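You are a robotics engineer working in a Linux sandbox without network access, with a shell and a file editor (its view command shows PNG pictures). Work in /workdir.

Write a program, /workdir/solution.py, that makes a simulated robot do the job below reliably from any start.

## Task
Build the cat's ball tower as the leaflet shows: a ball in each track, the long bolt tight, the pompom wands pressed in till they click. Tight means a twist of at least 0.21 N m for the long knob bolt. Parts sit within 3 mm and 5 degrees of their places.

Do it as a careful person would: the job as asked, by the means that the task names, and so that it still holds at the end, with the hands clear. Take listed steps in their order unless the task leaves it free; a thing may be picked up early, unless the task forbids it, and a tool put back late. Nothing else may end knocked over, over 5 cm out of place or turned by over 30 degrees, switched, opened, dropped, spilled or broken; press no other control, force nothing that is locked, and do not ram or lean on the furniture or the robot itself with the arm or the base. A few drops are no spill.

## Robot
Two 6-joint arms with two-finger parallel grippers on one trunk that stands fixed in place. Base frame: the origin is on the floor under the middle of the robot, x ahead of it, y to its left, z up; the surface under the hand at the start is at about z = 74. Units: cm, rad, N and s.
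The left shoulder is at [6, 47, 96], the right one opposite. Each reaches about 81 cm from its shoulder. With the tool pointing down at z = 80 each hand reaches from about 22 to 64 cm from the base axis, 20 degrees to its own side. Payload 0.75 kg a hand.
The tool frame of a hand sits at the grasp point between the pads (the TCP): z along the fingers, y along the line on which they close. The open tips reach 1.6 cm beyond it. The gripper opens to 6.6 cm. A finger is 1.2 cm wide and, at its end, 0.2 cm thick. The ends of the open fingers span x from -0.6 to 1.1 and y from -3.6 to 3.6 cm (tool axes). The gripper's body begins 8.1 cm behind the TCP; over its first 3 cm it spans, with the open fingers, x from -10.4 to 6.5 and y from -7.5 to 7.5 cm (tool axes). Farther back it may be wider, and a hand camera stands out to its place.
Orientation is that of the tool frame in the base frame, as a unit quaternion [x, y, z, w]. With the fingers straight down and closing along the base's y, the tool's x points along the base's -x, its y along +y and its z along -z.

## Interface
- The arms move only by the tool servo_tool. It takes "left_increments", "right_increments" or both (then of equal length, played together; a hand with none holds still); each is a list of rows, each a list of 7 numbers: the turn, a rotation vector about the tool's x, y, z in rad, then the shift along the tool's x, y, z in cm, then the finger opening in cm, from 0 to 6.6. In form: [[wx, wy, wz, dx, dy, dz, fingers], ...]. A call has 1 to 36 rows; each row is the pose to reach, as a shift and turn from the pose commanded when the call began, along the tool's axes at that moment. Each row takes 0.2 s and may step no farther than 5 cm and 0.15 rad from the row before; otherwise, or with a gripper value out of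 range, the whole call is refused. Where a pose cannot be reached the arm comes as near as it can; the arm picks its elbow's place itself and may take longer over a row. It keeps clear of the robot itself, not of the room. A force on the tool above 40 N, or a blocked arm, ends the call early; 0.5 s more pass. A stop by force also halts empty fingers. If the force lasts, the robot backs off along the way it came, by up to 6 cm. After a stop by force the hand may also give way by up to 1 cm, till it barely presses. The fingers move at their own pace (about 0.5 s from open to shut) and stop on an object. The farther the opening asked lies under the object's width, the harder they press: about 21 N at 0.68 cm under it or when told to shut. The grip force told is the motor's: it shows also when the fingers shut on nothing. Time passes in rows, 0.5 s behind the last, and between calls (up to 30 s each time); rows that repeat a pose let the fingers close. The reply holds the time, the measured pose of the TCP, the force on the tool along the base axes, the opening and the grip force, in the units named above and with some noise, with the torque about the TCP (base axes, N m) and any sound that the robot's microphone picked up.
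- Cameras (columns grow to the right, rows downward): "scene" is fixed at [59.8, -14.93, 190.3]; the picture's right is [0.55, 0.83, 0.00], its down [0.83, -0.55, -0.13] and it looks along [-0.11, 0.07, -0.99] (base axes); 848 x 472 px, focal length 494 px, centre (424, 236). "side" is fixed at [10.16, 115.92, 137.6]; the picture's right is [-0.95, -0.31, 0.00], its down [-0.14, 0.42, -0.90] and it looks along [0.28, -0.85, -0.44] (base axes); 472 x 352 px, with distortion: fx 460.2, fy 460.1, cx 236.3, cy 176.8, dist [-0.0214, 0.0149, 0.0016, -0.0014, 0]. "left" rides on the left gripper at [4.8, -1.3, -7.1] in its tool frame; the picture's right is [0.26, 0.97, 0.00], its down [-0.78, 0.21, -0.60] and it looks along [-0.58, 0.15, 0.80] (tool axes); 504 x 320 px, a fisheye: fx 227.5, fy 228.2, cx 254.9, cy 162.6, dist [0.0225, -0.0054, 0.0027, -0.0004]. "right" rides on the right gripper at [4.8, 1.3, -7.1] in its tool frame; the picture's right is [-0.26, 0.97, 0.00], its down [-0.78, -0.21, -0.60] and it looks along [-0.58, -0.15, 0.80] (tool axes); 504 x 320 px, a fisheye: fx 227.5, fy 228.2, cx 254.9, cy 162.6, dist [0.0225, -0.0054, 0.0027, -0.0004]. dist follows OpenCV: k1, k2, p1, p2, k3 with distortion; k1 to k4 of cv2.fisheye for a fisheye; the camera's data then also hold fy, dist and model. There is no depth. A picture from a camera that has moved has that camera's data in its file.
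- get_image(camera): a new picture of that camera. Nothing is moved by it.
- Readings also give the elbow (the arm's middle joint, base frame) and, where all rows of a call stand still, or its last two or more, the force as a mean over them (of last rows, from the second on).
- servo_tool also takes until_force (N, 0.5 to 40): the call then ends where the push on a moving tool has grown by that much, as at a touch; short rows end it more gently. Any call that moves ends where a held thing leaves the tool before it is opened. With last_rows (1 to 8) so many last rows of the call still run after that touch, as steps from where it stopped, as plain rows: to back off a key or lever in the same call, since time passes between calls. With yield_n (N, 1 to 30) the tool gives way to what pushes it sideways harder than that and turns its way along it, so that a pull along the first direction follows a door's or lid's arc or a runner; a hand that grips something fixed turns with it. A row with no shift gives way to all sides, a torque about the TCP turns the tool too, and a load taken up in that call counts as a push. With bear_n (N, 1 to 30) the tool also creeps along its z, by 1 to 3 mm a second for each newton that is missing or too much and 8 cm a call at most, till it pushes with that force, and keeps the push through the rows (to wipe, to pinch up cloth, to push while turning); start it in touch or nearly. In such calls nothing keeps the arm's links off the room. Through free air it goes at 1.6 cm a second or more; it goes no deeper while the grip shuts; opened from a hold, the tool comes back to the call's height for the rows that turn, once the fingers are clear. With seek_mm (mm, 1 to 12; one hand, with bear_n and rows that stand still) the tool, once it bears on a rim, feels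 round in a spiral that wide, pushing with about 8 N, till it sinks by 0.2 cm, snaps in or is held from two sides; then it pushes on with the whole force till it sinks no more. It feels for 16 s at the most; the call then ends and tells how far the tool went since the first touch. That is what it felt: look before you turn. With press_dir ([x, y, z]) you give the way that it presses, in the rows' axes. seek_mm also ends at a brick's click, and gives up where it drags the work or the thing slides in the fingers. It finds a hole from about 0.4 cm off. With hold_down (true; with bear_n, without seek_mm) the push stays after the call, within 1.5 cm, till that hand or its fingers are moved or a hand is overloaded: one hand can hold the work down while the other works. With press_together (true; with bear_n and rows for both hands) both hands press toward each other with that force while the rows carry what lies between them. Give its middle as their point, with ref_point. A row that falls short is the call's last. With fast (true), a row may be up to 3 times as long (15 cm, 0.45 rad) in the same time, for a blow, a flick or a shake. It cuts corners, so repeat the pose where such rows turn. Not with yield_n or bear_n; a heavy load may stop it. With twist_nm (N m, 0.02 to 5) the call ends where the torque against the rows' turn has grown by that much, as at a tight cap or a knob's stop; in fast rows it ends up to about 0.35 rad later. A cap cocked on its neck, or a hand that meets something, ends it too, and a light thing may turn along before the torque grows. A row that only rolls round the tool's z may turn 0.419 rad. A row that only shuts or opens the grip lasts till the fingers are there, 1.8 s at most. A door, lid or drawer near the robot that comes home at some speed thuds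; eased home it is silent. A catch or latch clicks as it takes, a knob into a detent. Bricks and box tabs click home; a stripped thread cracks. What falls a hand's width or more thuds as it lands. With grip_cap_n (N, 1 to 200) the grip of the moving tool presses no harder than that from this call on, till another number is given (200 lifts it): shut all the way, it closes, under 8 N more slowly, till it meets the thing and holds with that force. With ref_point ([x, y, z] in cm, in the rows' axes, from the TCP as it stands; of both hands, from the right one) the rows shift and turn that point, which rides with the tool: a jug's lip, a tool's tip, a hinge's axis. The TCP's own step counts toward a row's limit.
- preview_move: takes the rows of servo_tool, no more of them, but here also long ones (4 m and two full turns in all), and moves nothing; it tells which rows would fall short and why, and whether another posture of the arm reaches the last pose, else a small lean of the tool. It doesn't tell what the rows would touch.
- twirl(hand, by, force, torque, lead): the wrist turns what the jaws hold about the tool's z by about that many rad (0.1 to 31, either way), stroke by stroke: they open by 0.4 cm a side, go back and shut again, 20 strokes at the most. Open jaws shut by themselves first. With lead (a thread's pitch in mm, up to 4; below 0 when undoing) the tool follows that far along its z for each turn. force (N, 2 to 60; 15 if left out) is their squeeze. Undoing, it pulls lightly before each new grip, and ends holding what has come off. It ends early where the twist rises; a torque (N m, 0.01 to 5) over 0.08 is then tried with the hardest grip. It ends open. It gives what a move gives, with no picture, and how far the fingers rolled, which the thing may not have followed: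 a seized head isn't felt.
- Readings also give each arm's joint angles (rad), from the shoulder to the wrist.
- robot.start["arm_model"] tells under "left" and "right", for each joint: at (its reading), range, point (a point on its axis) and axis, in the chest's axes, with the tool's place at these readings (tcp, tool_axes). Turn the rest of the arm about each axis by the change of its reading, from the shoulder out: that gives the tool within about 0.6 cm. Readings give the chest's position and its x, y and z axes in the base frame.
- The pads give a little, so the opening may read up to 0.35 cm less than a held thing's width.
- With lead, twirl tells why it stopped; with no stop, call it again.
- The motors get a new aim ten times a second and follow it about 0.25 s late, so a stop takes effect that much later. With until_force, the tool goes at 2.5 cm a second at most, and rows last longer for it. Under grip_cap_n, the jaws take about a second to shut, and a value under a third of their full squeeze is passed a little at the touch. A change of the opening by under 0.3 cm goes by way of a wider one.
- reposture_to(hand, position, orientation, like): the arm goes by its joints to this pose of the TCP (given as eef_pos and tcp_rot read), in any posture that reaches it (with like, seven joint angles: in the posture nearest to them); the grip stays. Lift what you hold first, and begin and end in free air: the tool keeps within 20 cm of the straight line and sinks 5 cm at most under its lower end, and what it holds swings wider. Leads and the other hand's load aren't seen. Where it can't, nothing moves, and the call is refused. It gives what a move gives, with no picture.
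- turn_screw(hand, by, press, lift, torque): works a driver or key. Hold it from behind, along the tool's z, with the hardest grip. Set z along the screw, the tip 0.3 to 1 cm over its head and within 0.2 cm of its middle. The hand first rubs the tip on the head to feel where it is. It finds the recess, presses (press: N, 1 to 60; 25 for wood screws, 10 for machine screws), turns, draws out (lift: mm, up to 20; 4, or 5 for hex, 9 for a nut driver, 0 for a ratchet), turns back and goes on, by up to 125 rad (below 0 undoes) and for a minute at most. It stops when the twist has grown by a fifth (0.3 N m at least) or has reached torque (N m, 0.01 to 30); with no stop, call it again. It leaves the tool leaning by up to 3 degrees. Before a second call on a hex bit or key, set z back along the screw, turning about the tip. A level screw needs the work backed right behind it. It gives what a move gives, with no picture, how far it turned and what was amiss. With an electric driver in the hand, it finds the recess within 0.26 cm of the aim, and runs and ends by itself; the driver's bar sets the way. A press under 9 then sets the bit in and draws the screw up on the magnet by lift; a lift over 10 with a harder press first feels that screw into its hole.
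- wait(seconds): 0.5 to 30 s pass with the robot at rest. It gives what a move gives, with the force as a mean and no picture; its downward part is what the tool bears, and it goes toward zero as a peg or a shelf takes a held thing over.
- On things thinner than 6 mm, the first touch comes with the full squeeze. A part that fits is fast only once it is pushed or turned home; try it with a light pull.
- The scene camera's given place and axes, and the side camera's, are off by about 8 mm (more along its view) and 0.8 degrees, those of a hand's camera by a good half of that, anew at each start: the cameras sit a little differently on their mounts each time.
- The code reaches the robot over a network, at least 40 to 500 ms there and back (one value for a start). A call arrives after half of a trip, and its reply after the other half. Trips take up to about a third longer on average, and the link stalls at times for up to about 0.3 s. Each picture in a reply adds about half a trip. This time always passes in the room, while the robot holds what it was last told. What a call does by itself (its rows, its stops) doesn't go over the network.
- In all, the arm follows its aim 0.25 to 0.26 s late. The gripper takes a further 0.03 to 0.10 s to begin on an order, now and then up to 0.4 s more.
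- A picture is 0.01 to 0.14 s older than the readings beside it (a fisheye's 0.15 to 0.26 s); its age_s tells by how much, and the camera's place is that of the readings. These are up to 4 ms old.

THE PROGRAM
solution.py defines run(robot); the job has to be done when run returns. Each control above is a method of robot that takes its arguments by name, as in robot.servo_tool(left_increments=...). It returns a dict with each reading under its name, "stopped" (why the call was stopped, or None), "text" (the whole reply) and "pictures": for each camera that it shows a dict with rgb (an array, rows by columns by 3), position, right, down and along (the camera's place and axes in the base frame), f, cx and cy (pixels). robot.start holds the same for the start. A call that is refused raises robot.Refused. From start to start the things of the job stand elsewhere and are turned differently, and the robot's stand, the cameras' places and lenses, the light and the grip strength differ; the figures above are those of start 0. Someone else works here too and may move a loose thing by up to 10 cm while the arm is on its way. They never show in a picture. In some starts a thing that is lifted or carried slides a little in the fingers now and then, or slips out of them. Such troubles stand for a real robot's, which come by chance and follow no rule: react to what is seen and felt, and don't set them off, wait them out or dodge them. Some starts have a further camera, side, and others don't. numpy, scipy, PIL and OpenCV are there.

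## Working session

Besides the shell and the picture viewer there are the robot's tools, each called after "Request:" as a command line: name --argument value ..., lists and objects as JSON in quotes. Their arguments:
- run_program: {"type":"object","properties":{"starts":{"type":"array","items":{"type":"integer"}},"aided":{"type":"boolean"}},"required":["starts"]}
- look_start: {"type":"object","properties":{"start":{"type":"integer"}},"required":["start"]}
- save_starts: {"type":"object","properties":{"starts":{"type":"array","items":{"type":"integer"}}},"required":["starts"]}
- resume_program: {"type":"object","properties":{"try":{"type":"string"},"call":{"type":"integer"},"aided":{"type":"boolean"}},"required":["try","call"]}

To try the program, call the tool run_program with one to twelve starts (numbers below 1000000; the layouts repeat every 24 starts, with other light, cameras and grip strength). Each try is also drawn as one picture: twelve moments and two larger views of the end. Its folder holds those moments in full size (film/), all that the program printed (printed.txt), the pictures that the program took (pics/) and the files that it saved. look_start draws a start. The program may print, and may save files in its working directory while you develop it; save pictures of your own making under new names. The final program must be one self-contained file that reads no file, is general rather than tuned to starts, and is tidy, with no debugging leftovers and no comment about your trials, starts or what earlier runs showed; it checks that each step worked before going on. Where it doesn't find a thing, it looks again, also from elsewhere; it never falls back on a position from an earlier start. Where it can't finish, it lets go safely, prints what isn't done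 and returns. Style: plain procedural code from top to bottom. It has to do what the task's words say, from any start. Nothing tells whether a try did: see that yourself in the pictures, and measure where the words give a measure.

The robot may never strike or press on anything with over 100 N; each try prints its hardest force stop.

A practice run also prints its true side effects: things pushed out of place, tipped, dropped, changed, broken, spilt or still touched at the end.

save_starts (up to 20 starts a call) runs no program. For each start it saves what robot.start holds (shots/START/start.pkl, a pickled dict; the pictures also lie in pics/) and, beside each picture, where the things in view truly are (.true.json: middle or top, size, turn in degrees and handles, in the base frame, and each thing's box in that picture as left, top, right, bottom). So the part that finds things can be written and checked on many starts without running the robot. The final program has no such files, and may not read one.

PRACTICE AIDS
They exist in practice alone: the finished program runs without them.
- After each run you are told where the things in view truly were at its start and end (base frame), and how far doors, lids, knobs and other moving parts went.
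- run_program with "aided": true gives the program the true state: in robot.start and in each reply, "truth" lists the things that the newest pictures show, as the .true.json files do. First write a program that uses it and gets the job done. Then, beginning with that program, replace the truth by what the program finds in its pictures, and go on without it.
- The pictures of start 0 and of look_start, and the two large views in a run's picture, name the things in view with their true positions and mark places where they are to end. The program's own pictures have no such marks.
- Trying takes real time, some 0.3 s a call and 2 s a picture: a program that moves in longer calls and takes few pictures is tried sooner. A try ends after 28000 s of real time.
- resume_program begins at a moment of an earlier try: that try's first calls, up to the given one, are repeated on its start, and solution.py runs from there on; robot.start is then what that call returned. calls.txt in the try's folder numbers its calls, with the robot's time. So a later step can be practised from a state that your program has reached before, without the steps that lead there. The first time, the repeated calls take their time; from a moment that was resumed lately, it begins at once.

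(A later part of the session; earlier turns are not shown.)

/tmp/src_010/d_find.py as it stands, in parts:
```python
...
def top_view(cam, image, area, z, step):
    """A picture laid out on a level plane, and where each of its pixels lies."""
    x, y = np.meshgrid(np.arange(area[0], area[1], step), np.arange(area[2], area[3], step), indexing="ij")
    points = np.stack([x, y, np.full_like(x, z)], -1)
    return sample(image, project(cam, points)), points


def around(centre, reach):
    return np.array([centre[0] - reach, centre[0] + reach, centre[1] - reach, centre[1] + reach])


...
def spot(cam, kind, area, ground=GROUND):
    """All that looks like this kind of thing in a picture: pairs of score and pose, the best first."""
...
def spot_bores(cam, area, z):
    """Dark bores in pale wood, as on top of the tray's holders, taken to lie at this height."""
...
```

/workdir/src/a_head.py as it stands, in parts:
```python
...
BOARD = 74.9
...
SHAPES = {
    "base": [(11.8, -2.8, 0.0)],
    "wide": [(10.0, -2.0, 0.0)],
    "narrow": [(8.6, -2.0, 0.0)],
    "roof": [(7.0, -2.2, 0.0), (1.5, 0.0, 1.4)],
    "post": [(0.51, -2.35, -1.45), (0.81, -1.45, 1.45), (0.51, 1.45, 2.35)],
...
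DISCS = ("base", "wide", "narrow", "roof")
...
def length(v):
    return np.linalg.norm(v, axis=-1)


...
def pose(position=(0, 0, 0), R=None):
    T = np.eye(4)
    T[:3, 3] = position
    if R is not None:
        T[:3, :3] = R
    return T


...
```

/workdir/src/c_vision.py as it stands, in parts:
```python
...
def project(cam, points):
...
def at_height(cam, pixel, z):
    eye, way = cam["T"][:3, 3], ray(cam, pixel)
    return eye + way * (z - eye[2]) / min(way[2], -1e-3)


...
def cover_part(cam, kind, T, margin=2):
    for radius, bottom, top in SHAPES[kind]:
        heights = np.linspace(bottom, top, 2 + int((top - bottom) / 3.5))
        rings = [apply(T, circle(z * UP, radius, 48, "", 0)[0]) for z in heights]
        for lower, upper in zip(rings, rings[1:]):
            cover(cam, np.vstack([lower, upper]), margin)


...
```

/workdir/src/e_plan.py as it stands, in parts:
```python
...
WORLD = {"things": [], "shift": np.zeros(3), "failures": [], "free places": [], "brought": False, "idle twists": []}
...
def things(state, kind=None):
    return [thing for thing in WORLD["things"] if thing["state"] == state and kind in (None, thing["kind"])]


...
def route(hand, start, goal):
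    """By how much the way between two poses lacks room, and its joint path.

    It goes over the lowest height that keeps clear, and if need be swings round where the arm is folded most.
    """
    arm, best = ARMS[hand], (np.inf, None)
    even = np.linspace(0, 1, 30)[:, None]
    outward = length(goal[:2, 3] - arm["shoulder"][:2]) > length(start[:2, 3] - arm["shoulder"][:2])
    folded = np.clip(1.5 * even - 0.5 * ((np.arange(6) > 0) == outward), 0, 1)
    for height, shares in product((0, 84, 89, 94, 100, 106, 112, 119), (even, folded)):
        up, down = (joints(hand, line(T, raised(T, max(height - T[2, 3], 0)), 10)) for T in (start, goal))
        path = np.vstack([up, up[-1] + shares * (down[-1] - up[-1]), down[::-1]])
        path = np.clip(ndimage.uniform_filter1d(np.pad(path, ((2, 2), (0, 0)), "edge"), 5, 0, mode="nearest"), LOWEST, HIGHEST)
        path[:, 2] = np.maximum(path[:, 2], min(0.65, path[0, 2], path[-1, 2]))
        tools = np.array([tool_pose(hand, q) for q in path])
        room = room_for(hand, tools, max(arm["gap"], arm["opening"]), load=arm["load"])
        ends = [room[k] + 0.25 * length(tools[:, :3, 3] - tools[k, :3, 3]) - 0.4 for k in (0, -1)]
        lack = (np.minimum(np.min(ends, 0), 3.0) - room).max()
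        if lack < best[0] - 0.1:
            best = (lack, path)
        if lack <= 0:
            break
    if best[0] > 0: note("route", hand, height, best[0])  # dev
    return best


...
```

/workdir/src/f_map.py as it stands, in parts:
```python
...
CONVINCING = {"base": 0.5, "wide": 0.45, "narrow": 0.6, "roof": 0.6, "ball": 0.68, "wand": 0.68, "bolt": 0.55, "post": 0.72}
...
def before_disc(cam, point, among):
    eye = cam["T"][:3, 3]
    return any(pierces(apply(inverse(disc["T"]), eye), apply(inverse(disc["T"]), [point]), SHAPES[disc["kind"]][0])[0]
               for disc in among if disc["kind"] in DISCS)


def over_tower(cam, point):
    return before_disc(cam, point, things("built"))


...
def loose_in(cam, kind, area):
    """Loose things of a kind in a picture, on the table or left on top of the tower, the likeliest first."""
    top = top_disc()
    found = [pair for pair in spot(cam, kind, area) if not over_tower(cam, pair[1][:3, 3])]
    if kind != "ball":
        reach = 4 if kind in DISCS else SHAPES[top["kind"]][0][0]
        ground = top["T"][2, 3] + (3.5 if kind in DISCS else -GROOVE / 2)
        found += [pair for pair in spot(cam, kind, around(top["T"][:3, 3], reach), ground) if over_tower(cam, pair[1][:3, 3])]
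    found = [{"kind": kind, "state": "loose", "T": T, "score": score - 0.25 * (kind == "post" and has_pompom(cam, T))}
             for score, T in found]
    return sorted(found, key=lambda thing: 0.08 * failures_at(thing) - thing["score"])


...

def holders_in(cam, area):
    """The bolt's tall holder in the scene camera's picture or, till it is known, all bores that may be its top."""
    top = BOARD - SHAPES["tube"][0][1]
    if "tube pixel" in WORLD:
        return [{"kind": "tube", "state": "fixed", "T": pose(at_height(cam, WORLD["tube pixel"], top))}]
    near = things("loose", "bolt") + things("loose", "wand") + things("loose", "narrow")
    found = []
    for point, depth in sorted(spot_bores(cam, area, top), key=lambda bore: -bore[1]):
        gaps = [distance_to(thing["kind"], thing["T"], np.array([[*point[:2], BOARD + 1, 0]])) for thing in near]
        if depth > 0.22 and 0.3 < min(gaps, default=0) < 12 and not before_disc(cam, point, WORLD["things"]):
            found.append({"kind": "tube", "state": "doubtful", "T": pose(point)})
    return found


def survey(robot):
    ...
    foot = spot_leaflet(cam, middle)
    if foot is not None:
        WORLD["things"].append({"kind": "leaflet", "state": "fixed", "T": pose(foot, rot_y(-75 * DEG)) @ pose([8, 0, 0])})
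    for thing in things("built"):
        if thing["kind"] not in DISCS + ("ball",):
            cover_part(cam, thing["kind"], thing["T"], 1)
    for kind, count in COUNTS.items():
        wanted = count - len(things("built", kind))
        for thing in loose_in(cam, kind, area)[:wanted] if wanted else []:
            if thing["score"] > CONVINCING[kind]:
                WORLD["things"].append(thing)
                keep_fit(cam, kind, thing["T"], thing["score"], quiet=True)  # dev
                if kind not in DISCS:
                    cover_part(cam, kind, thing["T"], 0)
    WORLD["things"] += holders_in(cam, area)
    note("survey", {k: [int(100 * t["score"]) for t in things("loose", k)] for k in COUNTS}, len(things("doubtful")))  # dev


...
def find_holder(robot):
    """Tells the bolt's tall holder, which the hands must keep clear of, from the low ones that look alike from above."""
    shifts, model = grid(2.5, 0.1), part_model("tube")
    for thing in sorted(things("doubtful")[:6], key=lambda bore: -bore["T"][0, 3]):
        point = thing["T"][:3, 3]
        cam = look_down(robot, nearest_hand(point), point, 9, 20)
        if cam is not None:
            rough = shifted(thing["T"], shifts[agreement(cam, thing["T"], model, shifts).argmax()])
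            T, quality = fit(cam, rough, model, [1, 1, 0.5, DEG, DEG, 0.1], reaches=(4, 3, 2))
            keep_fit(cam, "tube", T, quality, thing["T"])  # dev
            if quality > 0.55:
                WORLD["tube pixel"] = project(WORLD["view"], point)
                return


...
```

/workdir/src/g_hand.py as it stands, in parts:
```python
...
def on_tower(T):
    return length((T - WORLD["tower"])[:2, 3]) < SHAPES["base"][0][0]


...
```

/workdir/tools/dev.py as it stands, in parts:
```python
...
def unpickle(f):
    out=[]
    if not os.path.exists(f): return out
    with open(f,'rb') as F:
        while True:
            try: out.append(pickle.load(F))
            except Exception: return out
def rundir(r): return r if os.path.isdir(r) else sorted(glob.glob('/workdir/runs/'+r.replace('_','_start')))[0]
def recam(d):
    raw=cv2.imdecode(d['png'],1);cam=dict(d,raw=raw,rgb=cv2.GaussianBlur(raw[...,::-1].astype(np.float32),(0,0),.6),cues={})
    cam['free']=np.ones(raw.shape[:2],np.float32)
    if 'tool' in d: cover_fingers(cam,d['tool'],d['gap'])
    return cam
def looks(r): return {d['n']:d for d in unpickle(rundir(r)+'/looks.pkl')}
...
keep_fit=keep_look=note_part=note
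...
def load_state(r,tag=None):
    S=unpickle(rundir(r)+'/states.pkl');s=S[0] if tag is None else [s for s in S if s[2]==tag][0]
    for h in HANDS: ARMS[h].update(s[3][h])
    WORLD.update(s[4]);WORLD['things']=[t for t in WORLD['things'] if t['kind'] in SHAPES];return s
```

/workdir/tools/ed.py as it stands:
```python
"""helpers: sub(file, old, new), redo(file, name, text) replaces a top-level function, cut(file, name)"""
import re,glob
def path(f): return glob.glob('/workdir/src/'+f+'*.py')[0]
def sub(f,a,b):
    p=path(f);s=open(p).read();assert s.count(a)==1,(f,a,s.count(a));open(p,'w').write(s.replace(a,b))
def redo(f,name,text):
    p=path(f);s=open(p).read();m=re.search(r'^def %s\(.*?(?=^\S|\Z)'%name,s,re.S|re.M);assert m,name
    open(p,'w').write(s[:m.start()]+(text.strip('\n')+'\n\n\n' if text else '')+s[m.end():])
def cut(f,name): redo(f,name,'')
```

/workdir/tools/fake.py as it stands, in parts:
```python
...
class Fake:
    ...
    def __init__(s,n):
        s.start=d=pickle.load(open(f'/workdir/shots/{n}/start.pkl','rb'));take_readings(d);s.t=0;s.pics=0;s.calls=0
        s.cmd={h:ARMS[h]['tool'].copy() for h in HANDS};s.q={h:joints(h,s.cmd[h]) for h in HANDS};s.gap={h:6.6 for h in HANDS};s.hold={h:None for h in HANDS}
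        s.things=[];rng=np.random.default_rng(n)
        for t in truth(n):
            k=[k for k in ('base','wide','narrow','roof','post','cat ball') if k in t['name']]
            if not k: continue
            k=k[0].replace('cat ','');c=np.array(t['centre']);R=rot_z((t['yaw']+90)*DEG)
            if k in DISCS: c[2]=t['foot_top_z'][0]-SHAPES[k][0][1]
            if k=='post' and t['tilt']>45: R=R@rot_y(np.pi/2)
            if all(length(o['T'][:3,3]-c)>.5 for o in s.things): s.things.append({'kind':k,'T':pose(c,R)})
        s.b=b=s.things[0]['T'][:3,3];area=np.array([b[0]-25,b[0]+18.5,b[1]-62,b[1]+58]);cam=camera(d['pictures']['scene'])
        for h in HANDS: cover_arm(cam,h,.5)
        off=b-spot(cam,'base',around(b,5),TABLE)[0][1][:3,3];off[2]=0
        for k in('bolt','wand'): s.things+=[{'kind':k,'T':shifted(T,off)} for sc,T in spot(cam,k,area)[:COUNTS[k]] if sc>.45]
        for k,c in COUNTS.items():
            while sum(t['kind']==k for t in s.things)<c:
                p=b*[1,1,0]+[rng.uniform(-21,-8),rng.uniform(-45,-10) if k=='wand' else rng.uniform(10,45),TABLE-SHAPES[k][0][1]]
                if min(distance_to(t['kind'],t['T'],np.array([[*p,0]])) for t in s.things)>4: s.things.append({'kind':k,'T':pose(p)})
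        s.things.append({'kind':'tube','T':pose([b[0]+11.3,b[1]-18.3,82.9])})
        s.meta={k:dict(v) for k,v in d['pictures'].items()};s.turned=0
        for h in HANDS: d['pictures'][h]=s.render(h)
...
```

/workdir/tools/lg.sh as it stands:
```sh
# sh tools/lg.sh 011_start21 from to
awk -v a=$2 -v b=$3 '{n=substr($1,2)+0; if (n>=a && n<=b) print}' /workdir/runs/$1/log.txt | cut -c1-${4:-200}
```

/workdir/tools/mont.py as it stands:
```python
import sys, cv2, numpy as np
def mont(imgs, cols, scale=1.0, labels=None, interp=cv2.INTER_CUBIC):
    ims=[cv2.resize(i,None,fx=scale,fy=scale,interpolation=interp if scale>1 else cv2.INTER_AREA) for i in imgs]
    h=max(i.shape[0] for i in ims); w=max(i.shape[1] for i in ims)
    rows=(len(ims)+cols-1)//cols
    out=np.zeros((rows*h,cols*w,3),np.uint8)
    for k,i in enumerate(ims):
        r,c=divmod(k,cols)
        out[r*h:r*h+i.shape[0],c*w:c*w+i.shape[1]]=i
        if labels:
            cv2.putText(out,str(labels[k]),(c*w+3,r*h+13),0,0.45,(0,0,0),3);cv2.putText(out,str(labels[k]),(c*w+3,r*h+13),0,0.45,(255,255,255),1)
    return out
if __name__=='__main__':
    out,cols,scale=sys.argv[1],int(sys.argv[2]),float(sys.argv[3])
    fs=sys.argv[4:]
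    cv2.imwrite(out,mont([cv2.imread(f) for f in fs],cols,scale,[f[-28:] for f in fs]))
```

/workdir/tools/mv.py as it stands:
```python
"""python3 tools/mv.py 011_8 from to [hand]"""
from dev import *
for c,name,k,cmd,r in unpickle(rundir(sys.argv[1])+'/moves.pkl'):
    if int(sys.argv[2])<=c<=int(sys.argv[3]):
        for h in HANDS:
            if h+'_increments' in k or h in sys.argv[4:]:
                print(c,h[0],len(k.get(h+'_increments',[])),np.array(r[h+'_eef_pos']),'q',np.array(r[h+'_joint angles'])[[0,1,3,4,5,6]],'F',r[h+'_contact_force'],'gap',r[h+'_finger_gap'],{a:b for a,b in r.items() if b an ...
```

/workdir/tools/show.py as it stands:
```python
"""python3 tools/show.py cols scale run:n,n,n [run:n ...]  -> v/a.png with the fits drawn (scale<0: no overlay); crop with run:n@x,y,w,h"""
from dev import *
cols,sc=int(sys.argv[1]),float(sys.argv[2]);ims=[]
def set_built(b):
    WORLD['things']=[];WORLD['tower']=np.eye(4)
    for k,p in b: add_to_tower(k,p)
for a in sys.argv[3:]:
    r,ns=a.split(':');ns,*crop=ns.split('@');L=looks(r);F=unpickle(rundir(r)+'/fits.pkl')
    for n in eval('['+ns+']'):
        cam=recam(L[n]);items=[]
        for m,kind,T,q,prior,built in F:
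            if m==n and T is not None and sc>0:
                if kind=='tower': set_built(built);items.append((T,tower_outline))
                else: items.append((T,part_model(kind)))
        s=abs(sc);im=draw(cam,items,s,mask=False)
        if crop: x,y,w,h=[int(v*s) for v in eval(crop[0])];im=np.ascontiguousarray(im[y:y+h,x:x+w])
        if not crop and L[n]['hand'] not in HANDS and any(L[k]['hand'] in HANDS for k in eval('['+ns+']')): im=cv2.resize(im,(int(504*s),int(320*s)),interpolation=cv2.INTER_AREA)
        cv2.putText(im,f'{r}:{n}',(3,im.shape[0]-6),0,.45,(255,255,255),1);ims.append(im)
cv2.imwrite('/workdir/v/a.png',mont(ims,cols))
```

View /workdir/v/a.png

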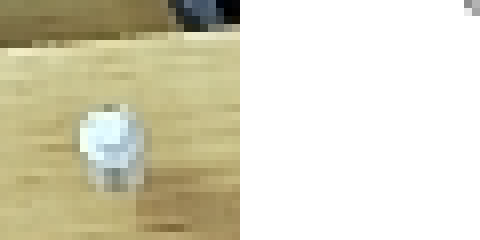

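```bash
cd /workdir && cat > tools/t.py <<'E'
import sys; sys.path.insert(0,'tools')
from ed import *
sub('f','''        for thing in loose_in(cam, kind, area)[:wanted] if wanted else []:
            if thing["score"] > CONVINCING[kind]:
                WORLD["things"].append(thing)
                keep_fit(cam, kind, thing["T"], thing["score"], quiet=True)  # dev
                if kind not in DISCS:
                    cover_part(cam, kind, thing["T"], 0)
''','''        for k, thing in enumerate(loose_in(cam, kind, area)[:wanted + 2] if wanted else []):
            if k < wanted and thing["score"] > CONVINCING[kind]:
                WORLD["things"].append(thing)
                keep_fit(cam, kind, thing["T"], thing["score"], quiet=True)  # dev
                if kind not in DISCS:
                    cover_part(cam, kind, thing["T"], 0)
            elif kind == "post" and thing["score"] > 0.66 and thing["T"][2, 2] > 0.9 and not on_tower(thing["T"]):
                WORLD["things"].append(dict(thing, state="doubtful"))
''')
sub('f','sorted(things("doubtful")[:6]','sorted(things("doubtful", "tube")[:6]')
sub('f','''        found += [pair for pair in spot(cam, kind, around(top["T"][:3, 3], reach), ground) if over_tower(cam, pair[1][:3, 3])]
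''','''        found += [(score - 0.06, T) for score, T in spot(cam, kind, around(top["T"][:3, 3], reach), ground)
                  if over_tower(cam, T[:3, 3])]
''')
E
python3 tools/t.py
cat > tools/tw.py <<'E'
"""python3 tools/tw.py 015_57 name [from to]: changes of true places"""
from dev import *
last=None
a,b=map(int,sys.argv[3:5]) if len(sys.argv)>3 else (0,99999)
known=[]
for c,name,k,cmd,r in unpickle(rundir(sys.argv[1])+'/moves.pkl'):
    for t in r.get('truth') or []:
        if sys.argv[2] in t['name'] and ('board' in sys.argv[2] or 'board' not in t['name']):
            p=np.array(t['centre'])
            if all(length(p-q)>.8 for q in known):
                known.append(p)
                if a<=c<=b and (p[2]<82 or len(sys.argv)>5): print(c,t['centre'],t.get('tilt'),t.get('yaw'))
E
python3 tools/tw.py 015_57 wand; python3 tools/tw.py 015_57 'roof board';  python3 tools/tw.py 015_57 'tower roof'; grep "STATE\|TROUBLE\|pick \|heard\|stopped\|route\|set down" runs/015_start57/log.txt | awk -F'[][ ]' '$2>690' | cut -c1-150 | head -24
```

```text
1028 [40.6, -49.5, 1.0] 86 -113.0
1028 [39.0, -82.1, 1.1] 86 111.0
1045 [40.6, -63.0, 77.9] 0 -112.0
1 [41.5, -43.8, 76.7] 0 -90.0
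704 [43.6, -48.8, 76.7] 0 -90.0
724 [43.4, -48.7, 81.5] 1 -90.0
[700 1173s] STATE 14
[701 1173s] pick roof right [ 42.22 -43.22  77.09] 0.34 lean 0.0 z 0.8 
[705 1183s] TROUBLE the roof has gone from under the hand 
[710 1193s] pick roof right [ 43.84 -48.6   77.09] 0.37 lean 0.0 z 0.8 
[753 1253s] STATE 15
[756 1263s] pick bolt right [ 68.36 -34.4   75.92] 13.17 lean 90.0 z -12.0 lying
[772 1287s] set down bolt -44.48
[773 1300s]   !! servo_tool {'heard': 'thud, thud'}
[776 1306s] TROUBLE the bolt does not come to sit well in a hand 
[779 1313s] pick bolt right [ 61.12 -63.96  75.95] 12.34 lean 64.0 z -14.3 lying
[854 1419s] route right 119 0.18
[856 1423s] STATE tighten
[975 1679s] STATE 16
[977 1683s] pick wand right [ 32.89 -22.94  76.47] 2.48 lean 30.0 z 0.55 
[1004 1726s]   !! servo_tool {'heard': 'snap'}
[1008 1730s] STATE 17
[1010 1735s] pick wand left [75.3  31.72 75.26] 100.0 lean lying
[1012 1742s] TROUBLE the wand is not where it was seen 
[1016 1751s] pick wand left [78.03 33.6  75.23] 100.0 lean lying
[1018 1758s] TROUBLE the wand is not where it was seen 
[1021 1764s] pick wand left [ 72.58 -23.4   75.24] 100.0 lean lying
[1023 1772s] TROUBLE the wand is not where it was seen 
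[1027 1780s] pick wand left [75.07 25.11 75.22] 100.0 lean lying
[1029 1788s] TROUBLE the wand is not where it was seen 
```

```bash
cd /workdir && sh tools/lg.sh 015_start57 753 780 150 | grep -v "trim\|touch"; python3 tools/mv.py 015_57 771 776; cat tools/room.py; python3 tools/room.py 015_57:15:773
```

```text
[753 1253s] look 207 left
[753 1253s]   fit tower q 0.85 [ 52.86 -20.46  76.71] axis [ 0. -0.  1.] [-0.02 -0.01  0.    0.    0.    0.  ]
[753 1253s]   fit roof q 0.88 [ 0.01 -0.   15.11] axis [0.01 0.01 1.  ] [ 0.01 -0.   -0.09 -0.54  0.33 -0.49]
[753 1253s]   fit roof q 0.87 [-0.05  0.03 15.17] axis [0.01 0.01 1.  ] [-0.05  0.03 -0.93 -0.53  0.59 -0.58]
[753 1253s] seat roof [ 0.01 -0.   -0.09] 0.08 0.64 0.88
[753 1253s] STATE 15
[756 1263s] look 208 scene
[756 1263s]   fit tower q 0.8 [ 52.07 -21.32  77.28] axis [0. 0. 1.] 
[756 1263s] survey {'base': [], 'wide': [], 'narrow': [], 'roof': [], 'ball': [], 'wand': [93, 90, 81], 'bolt': [59], 'post': []} 2
[756 1263s] pick bolt right [ 68.36 -34.4   75.92] 13.17 lean 90.0 z -12.0 lying
[758 1270s] look 209 right
[758 1270s]   fit bolt q 1.07 [ 67.78 -34.25  75.73] axis [0.84 0.53 0.07] [-0.58  0.15 -0.19 -0.27  0.02  2.97]
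[758 1270s]   fit bolt q 1.07 [ 67.78 -34.25  75.73] axis [0.84 0.53 0.07] [-0.58  0.15 -0.19 -0.27  0.02  2.97]
[760 1272s] look 210 right
[760 1272s]   fit bolt q 1.09 [ 67.75 -34.13  75.66] axis [0.84 0.54 0.07] [-0.03  0.12 -0.06 -0.07  0.03  0.62]
[762 1275s] look 211 right
[762 1275s]   fit bolt q 1.08 [ 67.94 -34.09  75.62] axis [0.84 0.54 0.07] [ 0.19  0.03 -0.04  0.    0.    0.  ]
[770 1285s] gap bolt 0.46
[772 1287s] look 212 right
[772 1287s] set down bolt -44.48
[773 1300s]   !! servo_tool {'heard': 'thud, thud'}
[776 1306s] TROUBLE the bolt does not come to sit well in a hand 
[779 1313s] look 213 scene
[779 1313s]   fit tower q 0.81 [ 51.78 -21.25  77.29] axis [0. 0. 1.] 
[779 1313s] survey {'base': [], 'wide': [], 'narrow': [], 'roof': [], 'ball': [], 'wand': [81], 'bolt': [70], 'post': []} 1
[779 1313s] pick bolt right [ 61.12 -63.96  75.95] 12.34 lean 64.0 z -14.3 lying
771 r 7 [ 58.15 -40.43  81.67] q [ 0.13  0.7   1.34 -0.03  1.01 -0.43] F [-1.0, 1.5, -6.4] gap 0.46 {}
773 r 24 [ 58.1  -52.39  80.7 ] q [-0.07  0.74  1.3  -0.12  1.05  1.38] F [-9.6, 2.0, 0.8] gap 0.46 {'heard': 'thud, thud'}
774 r 7 [ 58.1  -52.62  76.78] q [-0.07  0.81  1.32 -0.12  0.96  1.39] F [0.0, 1.5, 3.9] gap 0.46 {}
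775 r 2 [ 57.98 -52.75  76.64] q [-0.07  0.81  1.33 -0.12  0.96  1.4 ] F [4.8, 0.1, 7.1] gap 1.47 {}
776 r 7 [ 57.9  -52.52  81.57] q [-0.07  0.72  1.31 -0.11  1.06  1.39] F [-1.2, -1.4, -5.0] gap 1.47 {}
"""python3 tools/room.py run:state:call[-call] ... : tightest spots along the commanded rows"""
from dev import *
for a in sys.argv[1:]:
    r_,tag,cs=a.split(':');cs=[int(x) for x in cs.split('-')];s=load_state(r_,int(tag));ALL=list(WORLD['things'])
    prev=None
    for c,name,k,cmd,r in unpickle(rundir(r_)+'/moves.pkl'):
        if cs[0]<=c<=cs[-1]:
            take_readings(prev)
            for h in HANDS:
                if h+'_increments' in k:
                    T=np.array([cmd[h]@pose(x[3:6],rot(x[:3])) for x in k[h+'_increments']])
                    out=[]
                    for part,S in (('fing',placed(T,hand_spheres(6.6)[:-len(PALM)])),('palm',placed(T,PALM)),('link',link_spheres(h,T))):
                        for t in ALL:
                            if t['state']!='held':
                                d=distance_to(t['kind'],t['T'],S);out.append((round(d.min(),1),part,t['kind']+t['state'][0],int(d.argmin())))
                        o=ARMS[other(h)]
                        d=between(S,np.vstack([placed(o['tool'],hand_spheres(o['gap'])),link_spheres(other(h),o['tool'])]));out.append((round(d.min(),1),part,'arm',int(d.argmin())))
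                    print(r_,c,h,len(T),T[0,:3,3],T[-1,:3,3],'top',T[:,2,3].max().round(),[' '.join(map(str,x)) for x in sorted(out)[:3]])
        prev=r
015_57 773 right 24 [ 58.08 -40.54  81.43] [ 57.76 -52.85  79.71] top 81.0 ['0.3 fing tubed 12', '3.6 fing boltl 12', '4.5 palm tubed 14']
```

```bash
cd /workdir && head -150 runs/015_start57/log.txt | grep "tube\|survey" | cut -c1-120 | head; for s in runs/015_*; do echo $s $(grep "fit tube" $s/log.txt | awk '{print $6}' | paste -sd' '); done; python3 tools/show.py 3 1.0 015_57:208@300,100,450,320 015_57:213@300,100,450,320 015_57:212@30,0,450,320
```

```text
[4 8s] survey {'base': [], 'wide': [72], 'narrow': [81], 'roof': [88], 'ball': [91, 89, 88], 'wand': [93, 93, 80], 'bolt
[11 30s] survey {'base': [], 'wide': [73], 'narrow': [81], 'roof': [88], 'ball': [91, 91, 88], 'wand': [93, 92, 81], 'bo
[13 38s]   fit tube q 0.38 [40.83  0.37 83.17] axis [-0.01  0.    1.  ] [-0.11 -2.33 -0.23 -0.1  -0.32  0.  ]
[15 40s]   fit tube q 0.42 [39.23  9.91 83.33] axis [ 0. -0.  1.] [-1.71 -2.24 -0.07  0.23  0.18 -0.01]
[18 49s]   fit tube q 0.32 [ 37.26 -62.1   83.67] axis [ 0. -0.  1.] [-0.52 -0.75  0.27  0.02  0.05  0.  ]
[20 51s]   fit tube q 0.32 [ 35.09 -53.9   83.31] axis [-0.    0.01  1.  ] [-2.55  0.7  -0.09 -0.5  -0.14 -0.01]
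[23 59s]   fit tube q 0.41 [37.43  1.59 83.45] axis [-0.01 -0.    1.  ] [ 1.45 -1.11  0.05  0.13 -0.33 -0.  ]
[25 62s]   fit tube q 0.31 [37.31 16.53 83.68] axis [0.01 0.01 1.  ] [ 1.48 -0.27  0.28 -0.35  0.29  0.  ]
[27 66s] survey {'base': [], 'wide': [72], 'narrow': [81], 'roof': [88], 'ball': [91, 89, 89], 'wand': [93, 91, 80], 'bo
[46 103s] survey {'base': [], 'wide': [72], 'narrow': [81], 'roof': [88], 'ball': [91, 89, 88], 'wand': [93, 91, 80], 'b
runs/015_start49 0.21 0.6
runs/015_start51 0.79
runs/015_start52 0.76
runs/015_start53 0.77
runs/015_start56 0.68
runs/015_start57 0.38 0.42 0.32 0.32 0.41 0.31
runs/015_start60 0.55 0.31 0.34 0.24
runs/015_start61 0.22 0.69
runs/015_start64 0.36 0.25 0.3 0.41 0.3 0.3
runs/015_start66 0.79
runs/015_start69 0.68
runs/015_start70 0.76
```

View /workdir/v/a.png

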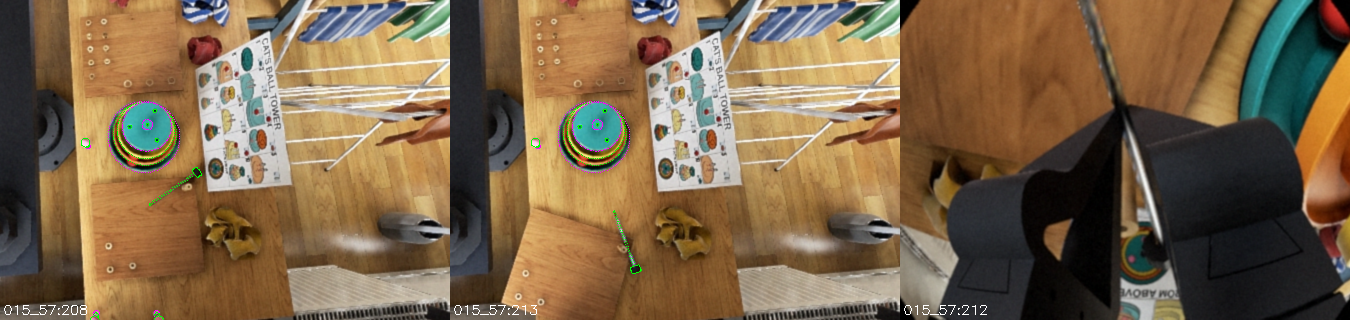

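```bash
cd /workdir && cat > tools/t.py <<'E'
from dev import *
for s in range(0,24,1):
    J=json.load(open(glob.glob(f'shots/{s}/pics/*scene*.true.json')[0]));J=J if isinstance(J,list) else J.get('things',J)
    b=[t for t in J if t['name']=='tower roof board'];a=[t for t in J if 'base' in t['name']]
    if a and b: print(s,(np.array(b[0]['centre'])-a[0]['centre']).round(1)[:2],b[0]['yaw'],b[0]['foot_top_z'][1],end=' | ')
ims=[]
for r in sorted(glob.glob('runs/01[1345]_*')):
    try: s=load_state(r,0)
    except Exception: continue
    L=looks(r);d=[L[k] for k in L if L[k]['hand']=='scene'][0];cam=recam(d)
    p=WORLD['middle']*[1,1,0]+[12,-17.5,79];u=project(cam,p).astype(int)
    im=cv2.copyMakeBorder(cam['raw'],40,40,40,40,0)[u[1]+12:u[1]+68,u[0]+12:u[0]+68]
    im=cv2.resize(im,None,fx=2.5,fy=2.5,interpolation=cv2.INTER_CUBIC);cv2.putText(im,r[5:].replace('start',''),(2,135),0,.4,(255,255,255));ims.append(im)
while len(ims)%9: ims.append(0*ims[0])
cv2.imwrite('v/a.png',np.vstack([np.hstack(ims[i:i+9]) for i in range(0,len(ims),9)]))
E
python3 tools/t.py
```

```text
(no output)
```

View /workdir/v/a.png

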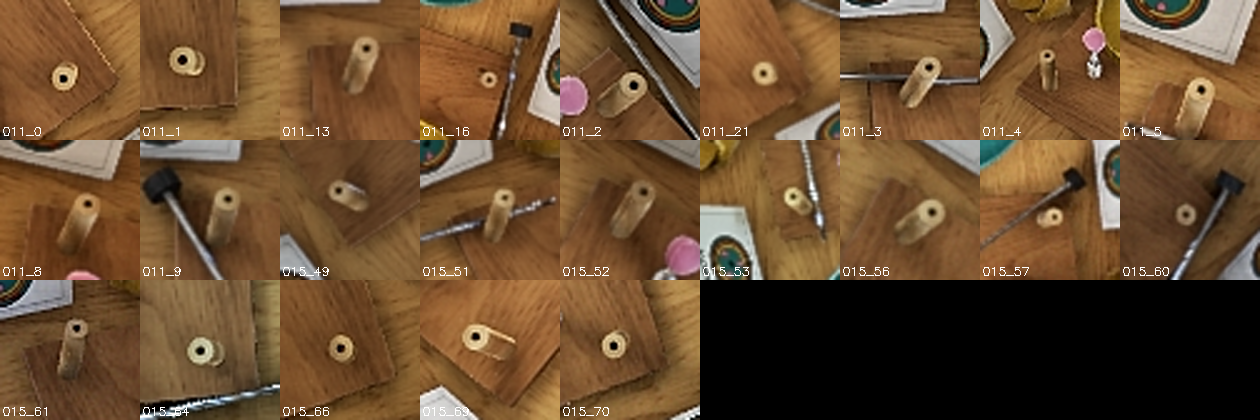

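```bash
cd /workdir && cat > tools/t.py <<'E'
import sys; sys.path.insert(0,'tools')
from ed import *
redo('d','spot_bores','''def spot_bores(cam, area, z):
    """Pale wooden rings round a dark bore, as on top of the trays' holders, taken to lie at this height."""
    def on_ring(image, radius, percent):
        ring = np.abs(np.hypot(*np.indices((2 * radius + 1,) * 2) - radius) - radius) < 0.5
        return ndimage.percentile_filter(image, percent, footprint=ring)

    view, points = top_view(cam, np.dstack([cam["rgb"], cam["free"]]), area, z, 0.2)
    r, g, b, free = np.moveaxis(view, -1, 0)
    bright = np.log(r + g + b + 25)
    rim = on_ring(bright * ((free > 0.99) & (g > 0.62 * r) & (g < 1.08 * r) & (b > 0.3 * r) & (b < 0.97 * g)), 3, 25)
    depth = np.minimum(rim - bright, 2 * (rim - on_ring(bright, 8, 40))) * (free > 0.99)
    top = (depth > 0.1) & (depth == ndimage.maximum_filter(depth, 9))
    return list(zip(points[top], depth[top]))
''')
E
python3 tools/t.py; cat > tools/t.py <<'E'
from dev import *
for r in sorted(glob.glob('runs/01[1345]_*')):
    try: s=load_state(r,0)
    except Exception: continue
    L=looks(r);d=[L[k] for k in L if L[k]['hand']=='scene'][0];cam=recam(d);m=WORLD['middle']
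    p=m*[1,1,0]+[12,-17.5,82];t=time.time()
    B=spot_bores(cam,np.array([m[0]-26,m[0]+19,m[1]-64,m[1]+58]),82)
    good=[(q-m)[:2].round(1).tolist()+[round(float(x),2)] for q,x in B if length(q-p)<2.5]
    print(r[5:],good,'far others',[(q-m)[:2].round().tolist()+[round(float(x),2)] for q,x in B if length(q-p)>=2.5 and q[0]>m[0]+3],len(B),round(time.time()-t,1))
E
python3 tools/t.py
```

```text
011_start0 [[12.0, -18.2, 1.33]] far others [[4.0, 21.0, 0.16], [7.0, 54.0, 0.11], [15.0, 55.0, 0.11], [16.0, 27.0, 0.17], [16.0, 46.0, 0.12], [17.0, -20.0, 0.12], [17.0, -36.0, 0.11]] 29 0.1
011_start1 [[10.8, -19.2, 1.26]] far others [[7.0, -15.0, 0.1], [8.0, 19.0, 0.1], [8.0, 54.0, 0.11], [9.0, -56.0, 0.13], [9.0, -45.0, 0.14], [10.0, -15.0, 0.14], [13.0, -40.0, 0.15], [13.0, -56.0, 0.1], [13.0, 24.0, 0.12], [13.0, -15.0, 0.17], [14.0, 11.0, 0.19], [14.0, 10.0, 0.19], [14.0, 8.0, 0.15], [15.0, 7.0, 0.17], [15.0, 6.0, 0.16], [15.0, 43.0, 0.13], [16.0, 4.0, 0.14], [16.0, -2.0, 0.16], [17.0, 13.0, 0.13], [17.0, 53.0, 0.1]] 50 0.1
011_start13 [[10.8, -17.0, 0.14], [12.8, -18.0, 0.93]] far others [[4.0, 43.0, 0.16], [12.0, 31.0, 0.18], [14.0, 7.0, 0.12], [18.0, -35.0, 0.15], [19.0, -26.0, 0.29]] 22 0.1
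011_start16 [[11.4, -18.4, 0.5]] far others [[4.0, -51.0, 0.16], [13.0, -14.0, 0.12], [16.0, -27.0, 0.29], [17.0, -35.0, 0.25], [19.0, -17.0, 0.11]] 19 0.1
011_start2 [[10.2, -18.2, 1.64], [11.6, -18.8, 0.21]] far others [[4.0, 40.0, 0.11], [7.0, -27.0, 0.12], [8.0, -18.0, 0.13], [9.0, -56.0, 0.11], [10.0, 36.0, 0.11], [11.0, 29.0, 0.12], [12.0, -14.0, 0.1], [13.0, -11.0, 0.11], [14.0, -37.0, 0.15], [15.0, -54.0, 0.1], [19.0, -3.0, 0.22]] 35 0.1
011_start21 [[11.8, -18.2, 0.78]] far others [[10.0, -11.0, 0.13], [18.0, -2.0, 0.18], [19.0, -16.0, 0.16], [19.0, -11.0, 0.22], [19.0, -3.0, 0.54], [19.0, -0.0, 0.35]] 21 0.1
011_start3 [[9.8, -16.8, 0.2], [11.2, -18.2, 1.03]] far others [[7.0, -46.0, 0.13], [10.0, -12.0, 0.12], [10.0, 12.0, 0.11], [11.0, 44.0, 0.11], [12.0, 31.0, 0.13], [12.0, 33.0, 0.11], [13.0, 28.0, 0.12], [13.0, 14.0, 0.15], [13.0, -10.0, 0.1], [13.0, -4.0, 0.11], [17.0, -34.0, 0.46], [17.0, -22.0, 0.11], [19.0, -15.0, 0.14], [19.0, 15.0, 0.22]] 40 0.1
011_start4 [[12.8, -17.4, 0.61]] far others [[6.0, -47.0, 0.18], [10.0, -15.0, 0.18], [12.0, 32.0, 0.18], [15.0, 52.0, 0.11], [16.0, 52.0, 0.17], [18.0, -32.0, 0.11], [19.0, -12.0, 0.45], [19.0, -10.0, 0.17]] 26 0.1
011_start5 [[10.0, -17.2, 0.11]] far others [[5.0, -28.0, 0.12], [5.0, -30.0, 0.1], [9.0, 29.0, 0.2], [9.0, -19.0, 1.02], [9.0, 12.0, 0.12], [15.0, 16.0, 0.11], [15.0, 14.0, 0.13], [17.0, 32.0, 0.11]] 30 0.1
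011_start8 [[11.4, -18.0, 0.82]] far others [[16.0, -34.0, 0.23], [18.0, 7.0, 0.11], [18.0, 15.0, 0.12]] 23 0.1
011_start9 [[11.6, -18.4, 0.74]] far others [[5.0, -14.0, 0.16], [9.0, -28.0, 0.11], [10.0, -28.0, 0.11], [10.0, -13.0, 0.27], [11.0, 29.0, 0.15], [17.0, -35.0, 0.34]] 26 0.1
015_start49 [[11.2, -19.2, 0.79]] far others [[6.0, -41.0, 0.11], [15.0, 15.0, 0.13]] 16 0.1
015_start51 [[10.4, -18.8, 0.31], [11.6, -18.2, 0.45]] far others [[4.0, 58.0, 0.15], [10.0, -16.0, 0.15], [11.0, 31.0, 0.13], [15.0, 50.0, 0.1], [17.0, -33.0, 0.18]] 21 0.1
015_start52 [[12.4, -17.4, 0.82], [12.8, -16.0, 0.12]] far others [[5.0, -48.0, 0.39], [17.0, -34.0, 0.36]] 20 0.1
015_start53 [] far others [[7.0, -18.0, 0.17], [9.0, -18.0, 0.5], [15.0, -12.0, 0.23], [16.0, -34.0, 0.22], [17.0, 1.0, 0.17], [19.0, -29.0, 0.19], [19.0, -11.0, 0.26]] 19 0.1
015_start56 [[9.6, -17.4, 0.16], [11.8, -18.4, 0.97]] far others [[10.0, -30.0, 0.18], [12.0, 37.0, 0.11], [13.0, 30.0, 0.12], [18.0, -35.0, 0.42]] 20 0.1
015_start57 [[11.0, -15.4, 0.27], [11.6, -18.2, 0.44]] far others [[19.0, 15.0, 0.19]] 13 0.1
015_start60 [[11.4, -18.2, 0.66]] far others [[11.0, -57.0, 0.1], [14.0, -14.0, 0.15], [16.0, -13.0, 0.1], [17.0, -28.0, 0.24]] 18 0.1
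015_start61 [[10.4, -16.6, 0.15], [12.4, -17.6, 1.18]] far others [[5.0, -12.0, 0.18], [5.0, 56.0, 0.11], [5.0, -41.0, 0.2], [10.0, -39.0, 0.11], [10.0, -26.0, 0.15], [10.0, 38.0, 0.11], [10.0, 21.0, 0.11], [10.0, 29.0, 0.12], [10.0, 37.0, 0.11], [10.0, -38.0, 0.1], [11.0, -27.0, 0.14], [12.0, -36.0, 0.14], [15.0, -20.0, 0.11], [17.0, 16.0, 0.11], [17.0, -33.0, 0.5], [18.0, 16.0, 0.18], [18.0, 33.0, 0.1]] 45 0.1
015_start64 [[11.8, -17.8, 1.22]] far others [[7.0, 54.0, 0.12], [10.0, -27.0, 0.14], [14.0, 11.0, 0.11], [14.0, -35.0, 0.21], [15.0, -39.0, 0.12], [17.0, -31.0, 0.22], [18.0, -12.0, 0.12], [19.0, -29.0, 0.4]] 36 0.1
015_start66 [[11.6, -18.2, 1.23]] far others [[7.0, 53.0, 0.1], [9.0, -14.0, 0.11], [11.0, 15.0, 0.14], [14.0, -14.0, 0.11], [14.0, 20.0, 0.1], [14.0, -41.0, 0.1], [14.0, -20.0, 0.12], [15.0, -40.0, 0.11], [15.0, 11.0, 0.1], [16.0, 27.0, 0.12], [16.0, 13.0, 0.17], [17.0, -21.0, 0.12], [18.0, -20.0, 0.17], [18.0, -13.0, 0.1], [18.0, -11.0, 0.12], [19.0, 15.0, 0.24]] 52 0.1
015_start69 [[11.6, -18.4, 1.08]] far others [[5.0, -43.0, 0.16], [7.0, -41.0, 0.2], [7.0, 24.0, 0.13], [8.0, 11.0, 0.12], [9.0, 26.0, 0.11], [18.0, -34.0, 0.65]] 27 0.1
015_start70 [[10.8, -18.4, 1.39]] far others [[4.0, -12.0, 0.12], [9.0, -16.0, 0.11], [13.0, -21.0, 0.1], [13.0, -20.0, 0.12]] 32 0.1
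```

```bash
cd /workdir && cat > tools/t.py <<'E'
import sys; sys.path.insert(0,'tools')
from ed import *
sub('d','top = (depth > 0.1) &','top = (depth > 0.28) &')
sub('d','    return list(zip(points[top], depth[top]))','    return points[top][np.argsort(-depth[top])]')
sub('d','taken to lie at this height."""','taken to lie at this height; the clearest first."""')
redo('f','holders_in','''def holders_in(cam, area):
    """The bolt's tall holder in the scene camera's picture or, till it is known, all bores that may be its top."""
    top = BOARD - SHAPES["tube"][0][1]
    if "tube pixel" in WORLD:
        return [{"kind": "tube", "state": "fixed", "T": pose(at_height(cam, WORLD["tube pixel"], top))}]
    return [{"kind": "tube", "state": "doubtful", "T": pose(point)} for point in spot_bores(cam, area, top)
            if not before_disc(cam, point, WORLD["things"])]
''')
sub('f','''    for thing in sorted(things("doubtful", "tube")[:6], key=lambda bore: -bore["T"][0, 3]):''','''    for thing in sorted(things("doubtful", "tube"), key=lambda bore: bore["T"][0, 3] < WORLD["tower"][0, 3])[:6]:''')
sub('f','''            if quality > 0.55:
                WORLD["tube pixel"]''','''            if quality > 0.52:
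                WORLD["tube pixel"]''')
sub('e','''        ends = [room[k] + 0.25 * length(tools[:, :3, 3] - tools[k, :3, 3]) - 0.4 for k in (0, -1)]''',
'''        ends = [room[k] + 0.25 * length(length((tools - tools[k]) * [5, 5, 5, 1])) - 0.4 for k in (0, -1)]''')
E
python3 tools/t.py; sh tools/lg.sh 015_start49 522 548 130 | grep -v "trim\|touch\|survey"; sh tools/lg.sh 015_start49 880 1010 130 | grep -v "trim\|touch\|survey\|fit tower\|tilt\|look"
```

```text
[522 796s] look 147 scene
[522 796s]   fit tower q 0.82 [54.44 -2.93 77.89] axis [ 0. -0.  1.] 
[522 796s]   rank [66.92 10.76 75.94] left 100 100
[522 796s] pick bolt left [66.92 10.76 75.94] 100.0 lean lying
[524 803s] look 148 left
[524 803s]   fit bolt q 1.1 [64.97 12.04 74.83] axis [-0.25  0.96  0.09] [-1.95  1.28 -1.11  0.75  0.4  -2.07]
[524 803s]   fit bolt q 1.1 [64.97 12.04 74.83] axis [-0.25  0.96  0.09] [-1.95  1.28 -1.11  0.75  0.4  -2.07]
[524 803s] TROUBLE the left hand cannot get at the bolt 
[527 809s] look 149 scene
[527 809s]   fit tower q 0.82 [52.94 -1.69 77.89] axis [ 0.01 -0.    1.  ] 
[527 809s]   rank [65.42 12.01 75.94] left 20.52 20.52
[527 809s] pick bolt left [65.42 12.01 75.94] 26.52 lean 60.0 z -3.0 lying
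[529 817s] look 150 left
[529 817s]   fit bolt q 1.04 [64.73 12.8  75.98] axis [-0.25  0.96  0.1 ] [-0.7   0.79  0.04  0.82  0.42 -2.04]
[529 817s]   fit bolt q 1.04 [64.73 12.8  75.98] axis [-0.25  0.96  0.1 ] [-0.7   0.79  0.04  0.82  0.42 -2.04]
[531 819s] look 151 left
[531 819s]   fit bolt q 0.97 [64.66 12.84 75.94] axis [-0.26  0.96  0.09] [-0.06  0.04 -0.03 -0.12 -0.09  0.6 ]
[533 821s] look 152 left
[533 821s]   fit bolt q 0.97 [64.93 12.95 75.6 ] axis [-0.26  0.96  0.09] [ 0.27  0.11 -0.35  0.02  0.02 -0.12]
[546 834s] gap bolt 0.0
[547 835s] TROUBLE the fingers missed the bolt 
[880 1404s]   fit wand q 0.69 [38.3  17.54 89.35] axis [ 0.26 -0.66  0.71] [ 0.01 -0.07 -0.14 -1.1  -0.38  0.84]
[884 1409s] gap wand 1.44
[887 1412s]   fit wand q 0.88 [38.32 17.84 89.69] axis [ 0.25 -0.69  0.68] [ 0.09  0.23  0.45  2.11  0.02 -0.77]
[887 1412s]   grip [ 0.62  0.09 -0.98] [0.86 0.01 0.51]
[887 1412s] meeting 10.52 [36.36 18.87 91.06]
[887 1412s] route left 119 1.76
[890 1427s]   fit wand q 0.78 [36.56 18.97 91.18] axis [-0.81 -0.58  0.03] [-0.   -0.    0.01  0.41 -0.54  0.63]
[890 1427s]   grip [ 0.63  0.09 -0.97] [0.85 0.01 0.53]
[892 1434s]   fit wand q 0.64 [37.24 17.87 89.98] axis [-0.8  -0.58  0.16] [ 0.3  -1.23  1.34 -4.28  5.96  0.35]
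[892 1434s]   fit wand q 0.6 [37.39 17.73 90.35] axis [-0.82 -0.56  0.1 ] [ 0.3  -0.17  0.07 -2.42  3.53 -1.4 ]
[892 1434s]   fit wand q 0.29 [37.05 20.07 87.15] axis [-0.81 -0.58  0.01] [-0.31 -0.08  0.22  0.58 -0.82  0.26]
[892 1434s]   fit wand q 0.59 [37.5  17.6  90.65] axis [-0.84 -0.54  0.06] [ 0.63  1.04 -1.11 -1.05  1.27 -2.89]
[894 1436s]   fit wand q 0.66 [37.17 18.07 90.17] axis [-0.8  -0.58  0.13] [-0.07  0.2   0.19  0.78 -1.08 -0.  ]
[896 1438s]   fit wand q 0.62 [37.06 18.22 90.12] axis [-0.81 -0.57  0.11] [-0.11  0.14 -0.05  0.6  -0.85 -0.56]
[898 1440s]   fit wand q 0.57 [36.98 18.29 90.07] axis [-0.82 -0.57  0.1 ] [-0.07  0.07 -0.05  0.43 -0.61 -0.52]
[900 1443s] gap wand 1.44
[903 1446s]   fit wand q 0.75 [37.11 18.32 90.13] axis [-0.82 -0.57  0.08] [ 0.09 -0.03  0.17  0.39 -0.59 -0.15]
[903 1446s]   grip [ 0.   -0.11  0.64] [-0.74  0.   -0.67]
[903 1446s] set down wand -43.32
[907 1460s] TROUBLE the wand does not come to sit well in a hand 
[913 1473s] pick wand right [ 41.83 -24.2   75.3 ] 6.12 lean 75.0 z -0.75 lying
[915 1478s]   fit wand q 0.8 [ 42.2 -26.2  76.1] axis [-0.1   0.99  0.07] [-0.13 -0.    0.8   0.12  0.08 -3.96]
[915 1478s]   fit wand q 0.8 [ 42.2 -26.2  76.1] axis [-0.1   0.99  0.07] [ 0.37 -2.    0.8   0.12  0.08 -3.96]
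[917 1480s]   fit wand q 0.78 [ 42.12 -26.    76.13] axis [-0.09  0.99  0.04] [-0.08  0.21  0.03 -1.96 -0.18 -0.13]
[919 1482s]   fit wand q 0.7 [ 42.03 -25.94  76.08] axis [-0.09  0.99  0.04] [-0.08  0.06 -0.05 -0.11 -0.01  0.  ]
[921 1485s] gap wand 1.44
[923 1487s]   fit wand q 0.7 [ 41.99 -25.97  80.93] axis [-0.08  1.   -0.01] [-0.   -0.02  0.01 -2.25 -0.2  -0.41]
[923 1487s]   grip [ 0.14  0.01 -0.78] [-0.98 -0.01 -0.22]
[923 1487s] meeting 20.07 [42.7  13.31 90.32]
[925 1492s]   fit wand q 0.77 [42.67 13.23 90.46] axis [-0.88  0.48  0.04] [-0.04 -0.02  0.04 -0.72 -1.15 -2.34]
[925 1492s]   grip [ 0.05  0.01 -0.81] [-0.99 -0.01 -0.17]
[927 1496s]   fit wand q 0.64 [42.03 14.36 91.32] axis [-0.93  0.37  0.04] [ 0.19  0.79  0.99  0.07 -0.15  7.06]
[927 1496s]   fit wand q 0.62 [42.09 14.51 91.52] axis [-0.92  0.38  0.04] [-0.05 -0.37 -0.28  0.08 -0.23  6.42]
[927 1496s]   fit wand q 0.48 [41.34 12.77 89.23] axis [-0.93  0.38  0.03] [-0.6   0.44  0.52 -0.1  -0.52  6.62]
[927 1496s]   fit wand q 0.36 [41.8  10.55 86.96] axis [-0.86  0.51  0.03] [-0.12 -0.34 -0.32 -0.26 -0.22 -1.86]
[929 1498s]   fit wand q 0.7 [41.94 14.14 91.03] axis [-0.93  0.36  0.03] [-0.1  -0.21 -0.29 -0.14 -0.38  0.77]
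[931 1500s]   fit wand q 0.68 [41.98 14.22 91.02] axis [-0.93  0.36  0.03] [ 0.04  0.08 -0.01 -0.04 -0.11 -0.54]
[938 1506s]   fit wand q 0.41 [41.85 14.76 90.49] axis [-0.94  0.34  0.02] [-0.14  0.54 -0.53 -0.11 -0.32  1.62]
[944 1513s] TROUBLE the fingers do not get to the wand 
[949 1527s] set down wand 0.55
[955 1540s] pick wand right [ 39.99 -24.45  75.2 ] 6.08 lean 90.0 z -0.75 lying
[957 1545s]   fit wand q 0.81 [ 40.18 -25.24  76.07] axis [0.76 0.64 0.06] [-0.31 -0.04  0.87 -0.53  0.67 -2.8 ]
[957 1545s]   fit wand q 0.81 [ 40.18 -25.24  76.07] axis [0.76 0.64 0.06] [ 0.19 -0.79  0.87 -0.53  0.67 -2.8 ]
[959 1547s]   fit wand q 0.78 [ 39.98 -25.13  76.07] axis [0.76 0.65 0.06] [-0.2   0.11  0.   -0.04  0.04  0.07]
[961 1549s]   fit wand q 0.8 [ 39.93 -25.07  75.93] axis [0.76 0.64 0.07] [-0.05  0.06 -0.14  0.53 -0.62 -0.12]
[964 1552s] gap wand 1.44
[966 1554s]   fit wand q 0.78 [ 39.82 -25.17  80.75] axis [0.77 0.64 0.04] [ 0.07  0.06  0.09 -0.87  1.07 -0.67]
[966 1554s]   grip [-0.03  0.01 -0.77] [-1.   -0.01  0.01]
[966 1554s] meeting 12.47 [40.03 18.33 95.04]
[968 1559s]   fit wand q 0.58 [40.07 18.24 94.94] axis [0.51 0.34 0.79] [-0.01 -0.07  0.02 -0.13  0.56 -0.16]
[968 1559s]   grip [-0.1   0.01 -0.76] [-1.   -0.01  0.02]
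[970 1564s]   fit wand q 0.7 [39.99 18.45 95.07] axis [0.5  0.29 0.81] [-0.1  -0.05  0.27  2.56 -0.71 -1.34]
[972 1566s]   fit wand q 0.66 [40.14 18.48 95.03] axis [0.5  0.3  0.81] [ 0.14  0.02 -0.03  0.03 -0.09  0.21]
[974 1567s]   fit wand q 0.63 [40.18 18.52 95.  ] axis [0.5  0.3  0.81] [ 0.05  0.04 -0.04  0.04 -0.11  0.17]
[978 1571s]   fit wand q 0.45 [40.37 18.42 94.29] axis [0.47 0.32 0.82] [ 0.18 -0.09 -0.71  0.32 -0.95  2.84]
[986 1580s] gap wand 0.0
[987 1581s] TROUBLE the fingers missed the wand 
[992 1593s] meeting 11.71 [38.29 16.2  88.08]
[994 1599s]   fit wand q 0.66 [38.11 15.91 88.18] axis [ 0.68 -0.46  0.58] [ -0.13  -0.2    0.14   8.21 -25.48 -29.78]
[994 1599s]   grip [ 0.15 -0.   -0.73] [-0.77  0.   -0.63]
[996 1603s]   fit wand q 0.65 [38.04 16.43 88.87] axis [ 0.72 -0.4   0.56] [ 0.1   0.28  0.75 -1.53  2.11  3.46]
[996 1603s]   fit wand q 0.31 [37.98 15.02 86.26] axis [ 0.72 -0.45  0.53] [-0.29  0.2  -0.13  1.04  3.16  1.3 ]
[996 1603s]   fit wand q 0.31 [38.13 14.14 85.01] axis [ 0.69 -0.4   0.6 ] [ 0.27  0.07  0.43 -2.53 -0.65  2.37]
[996 1603s]   fit wand q 0.64 [38.04 16.43 88.88] axis [ 0.72 -0.4   0.57] [-0.31 -0.47 -1.04 -1.64  2.03  3.5 ]
[998 1605s]   fit wand q 0.66 [38.01 16.44 88.77] axis [ 0.72 -0.39  0.57] [-0.03  0.01 -0.1  -0.29 -0.52  0.18]
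[1005 1611s]   fit wand q 0.39 [37.41 16.86 88.49] axis [ 0.73 -0.38  0.57] [-0.6   0.42 -0.28 -0.03  0.09  1.41]
[1005 1611s] TROUBLE the wand has gone from under the hand 
[1010 1624s] set down wand 0.29
```

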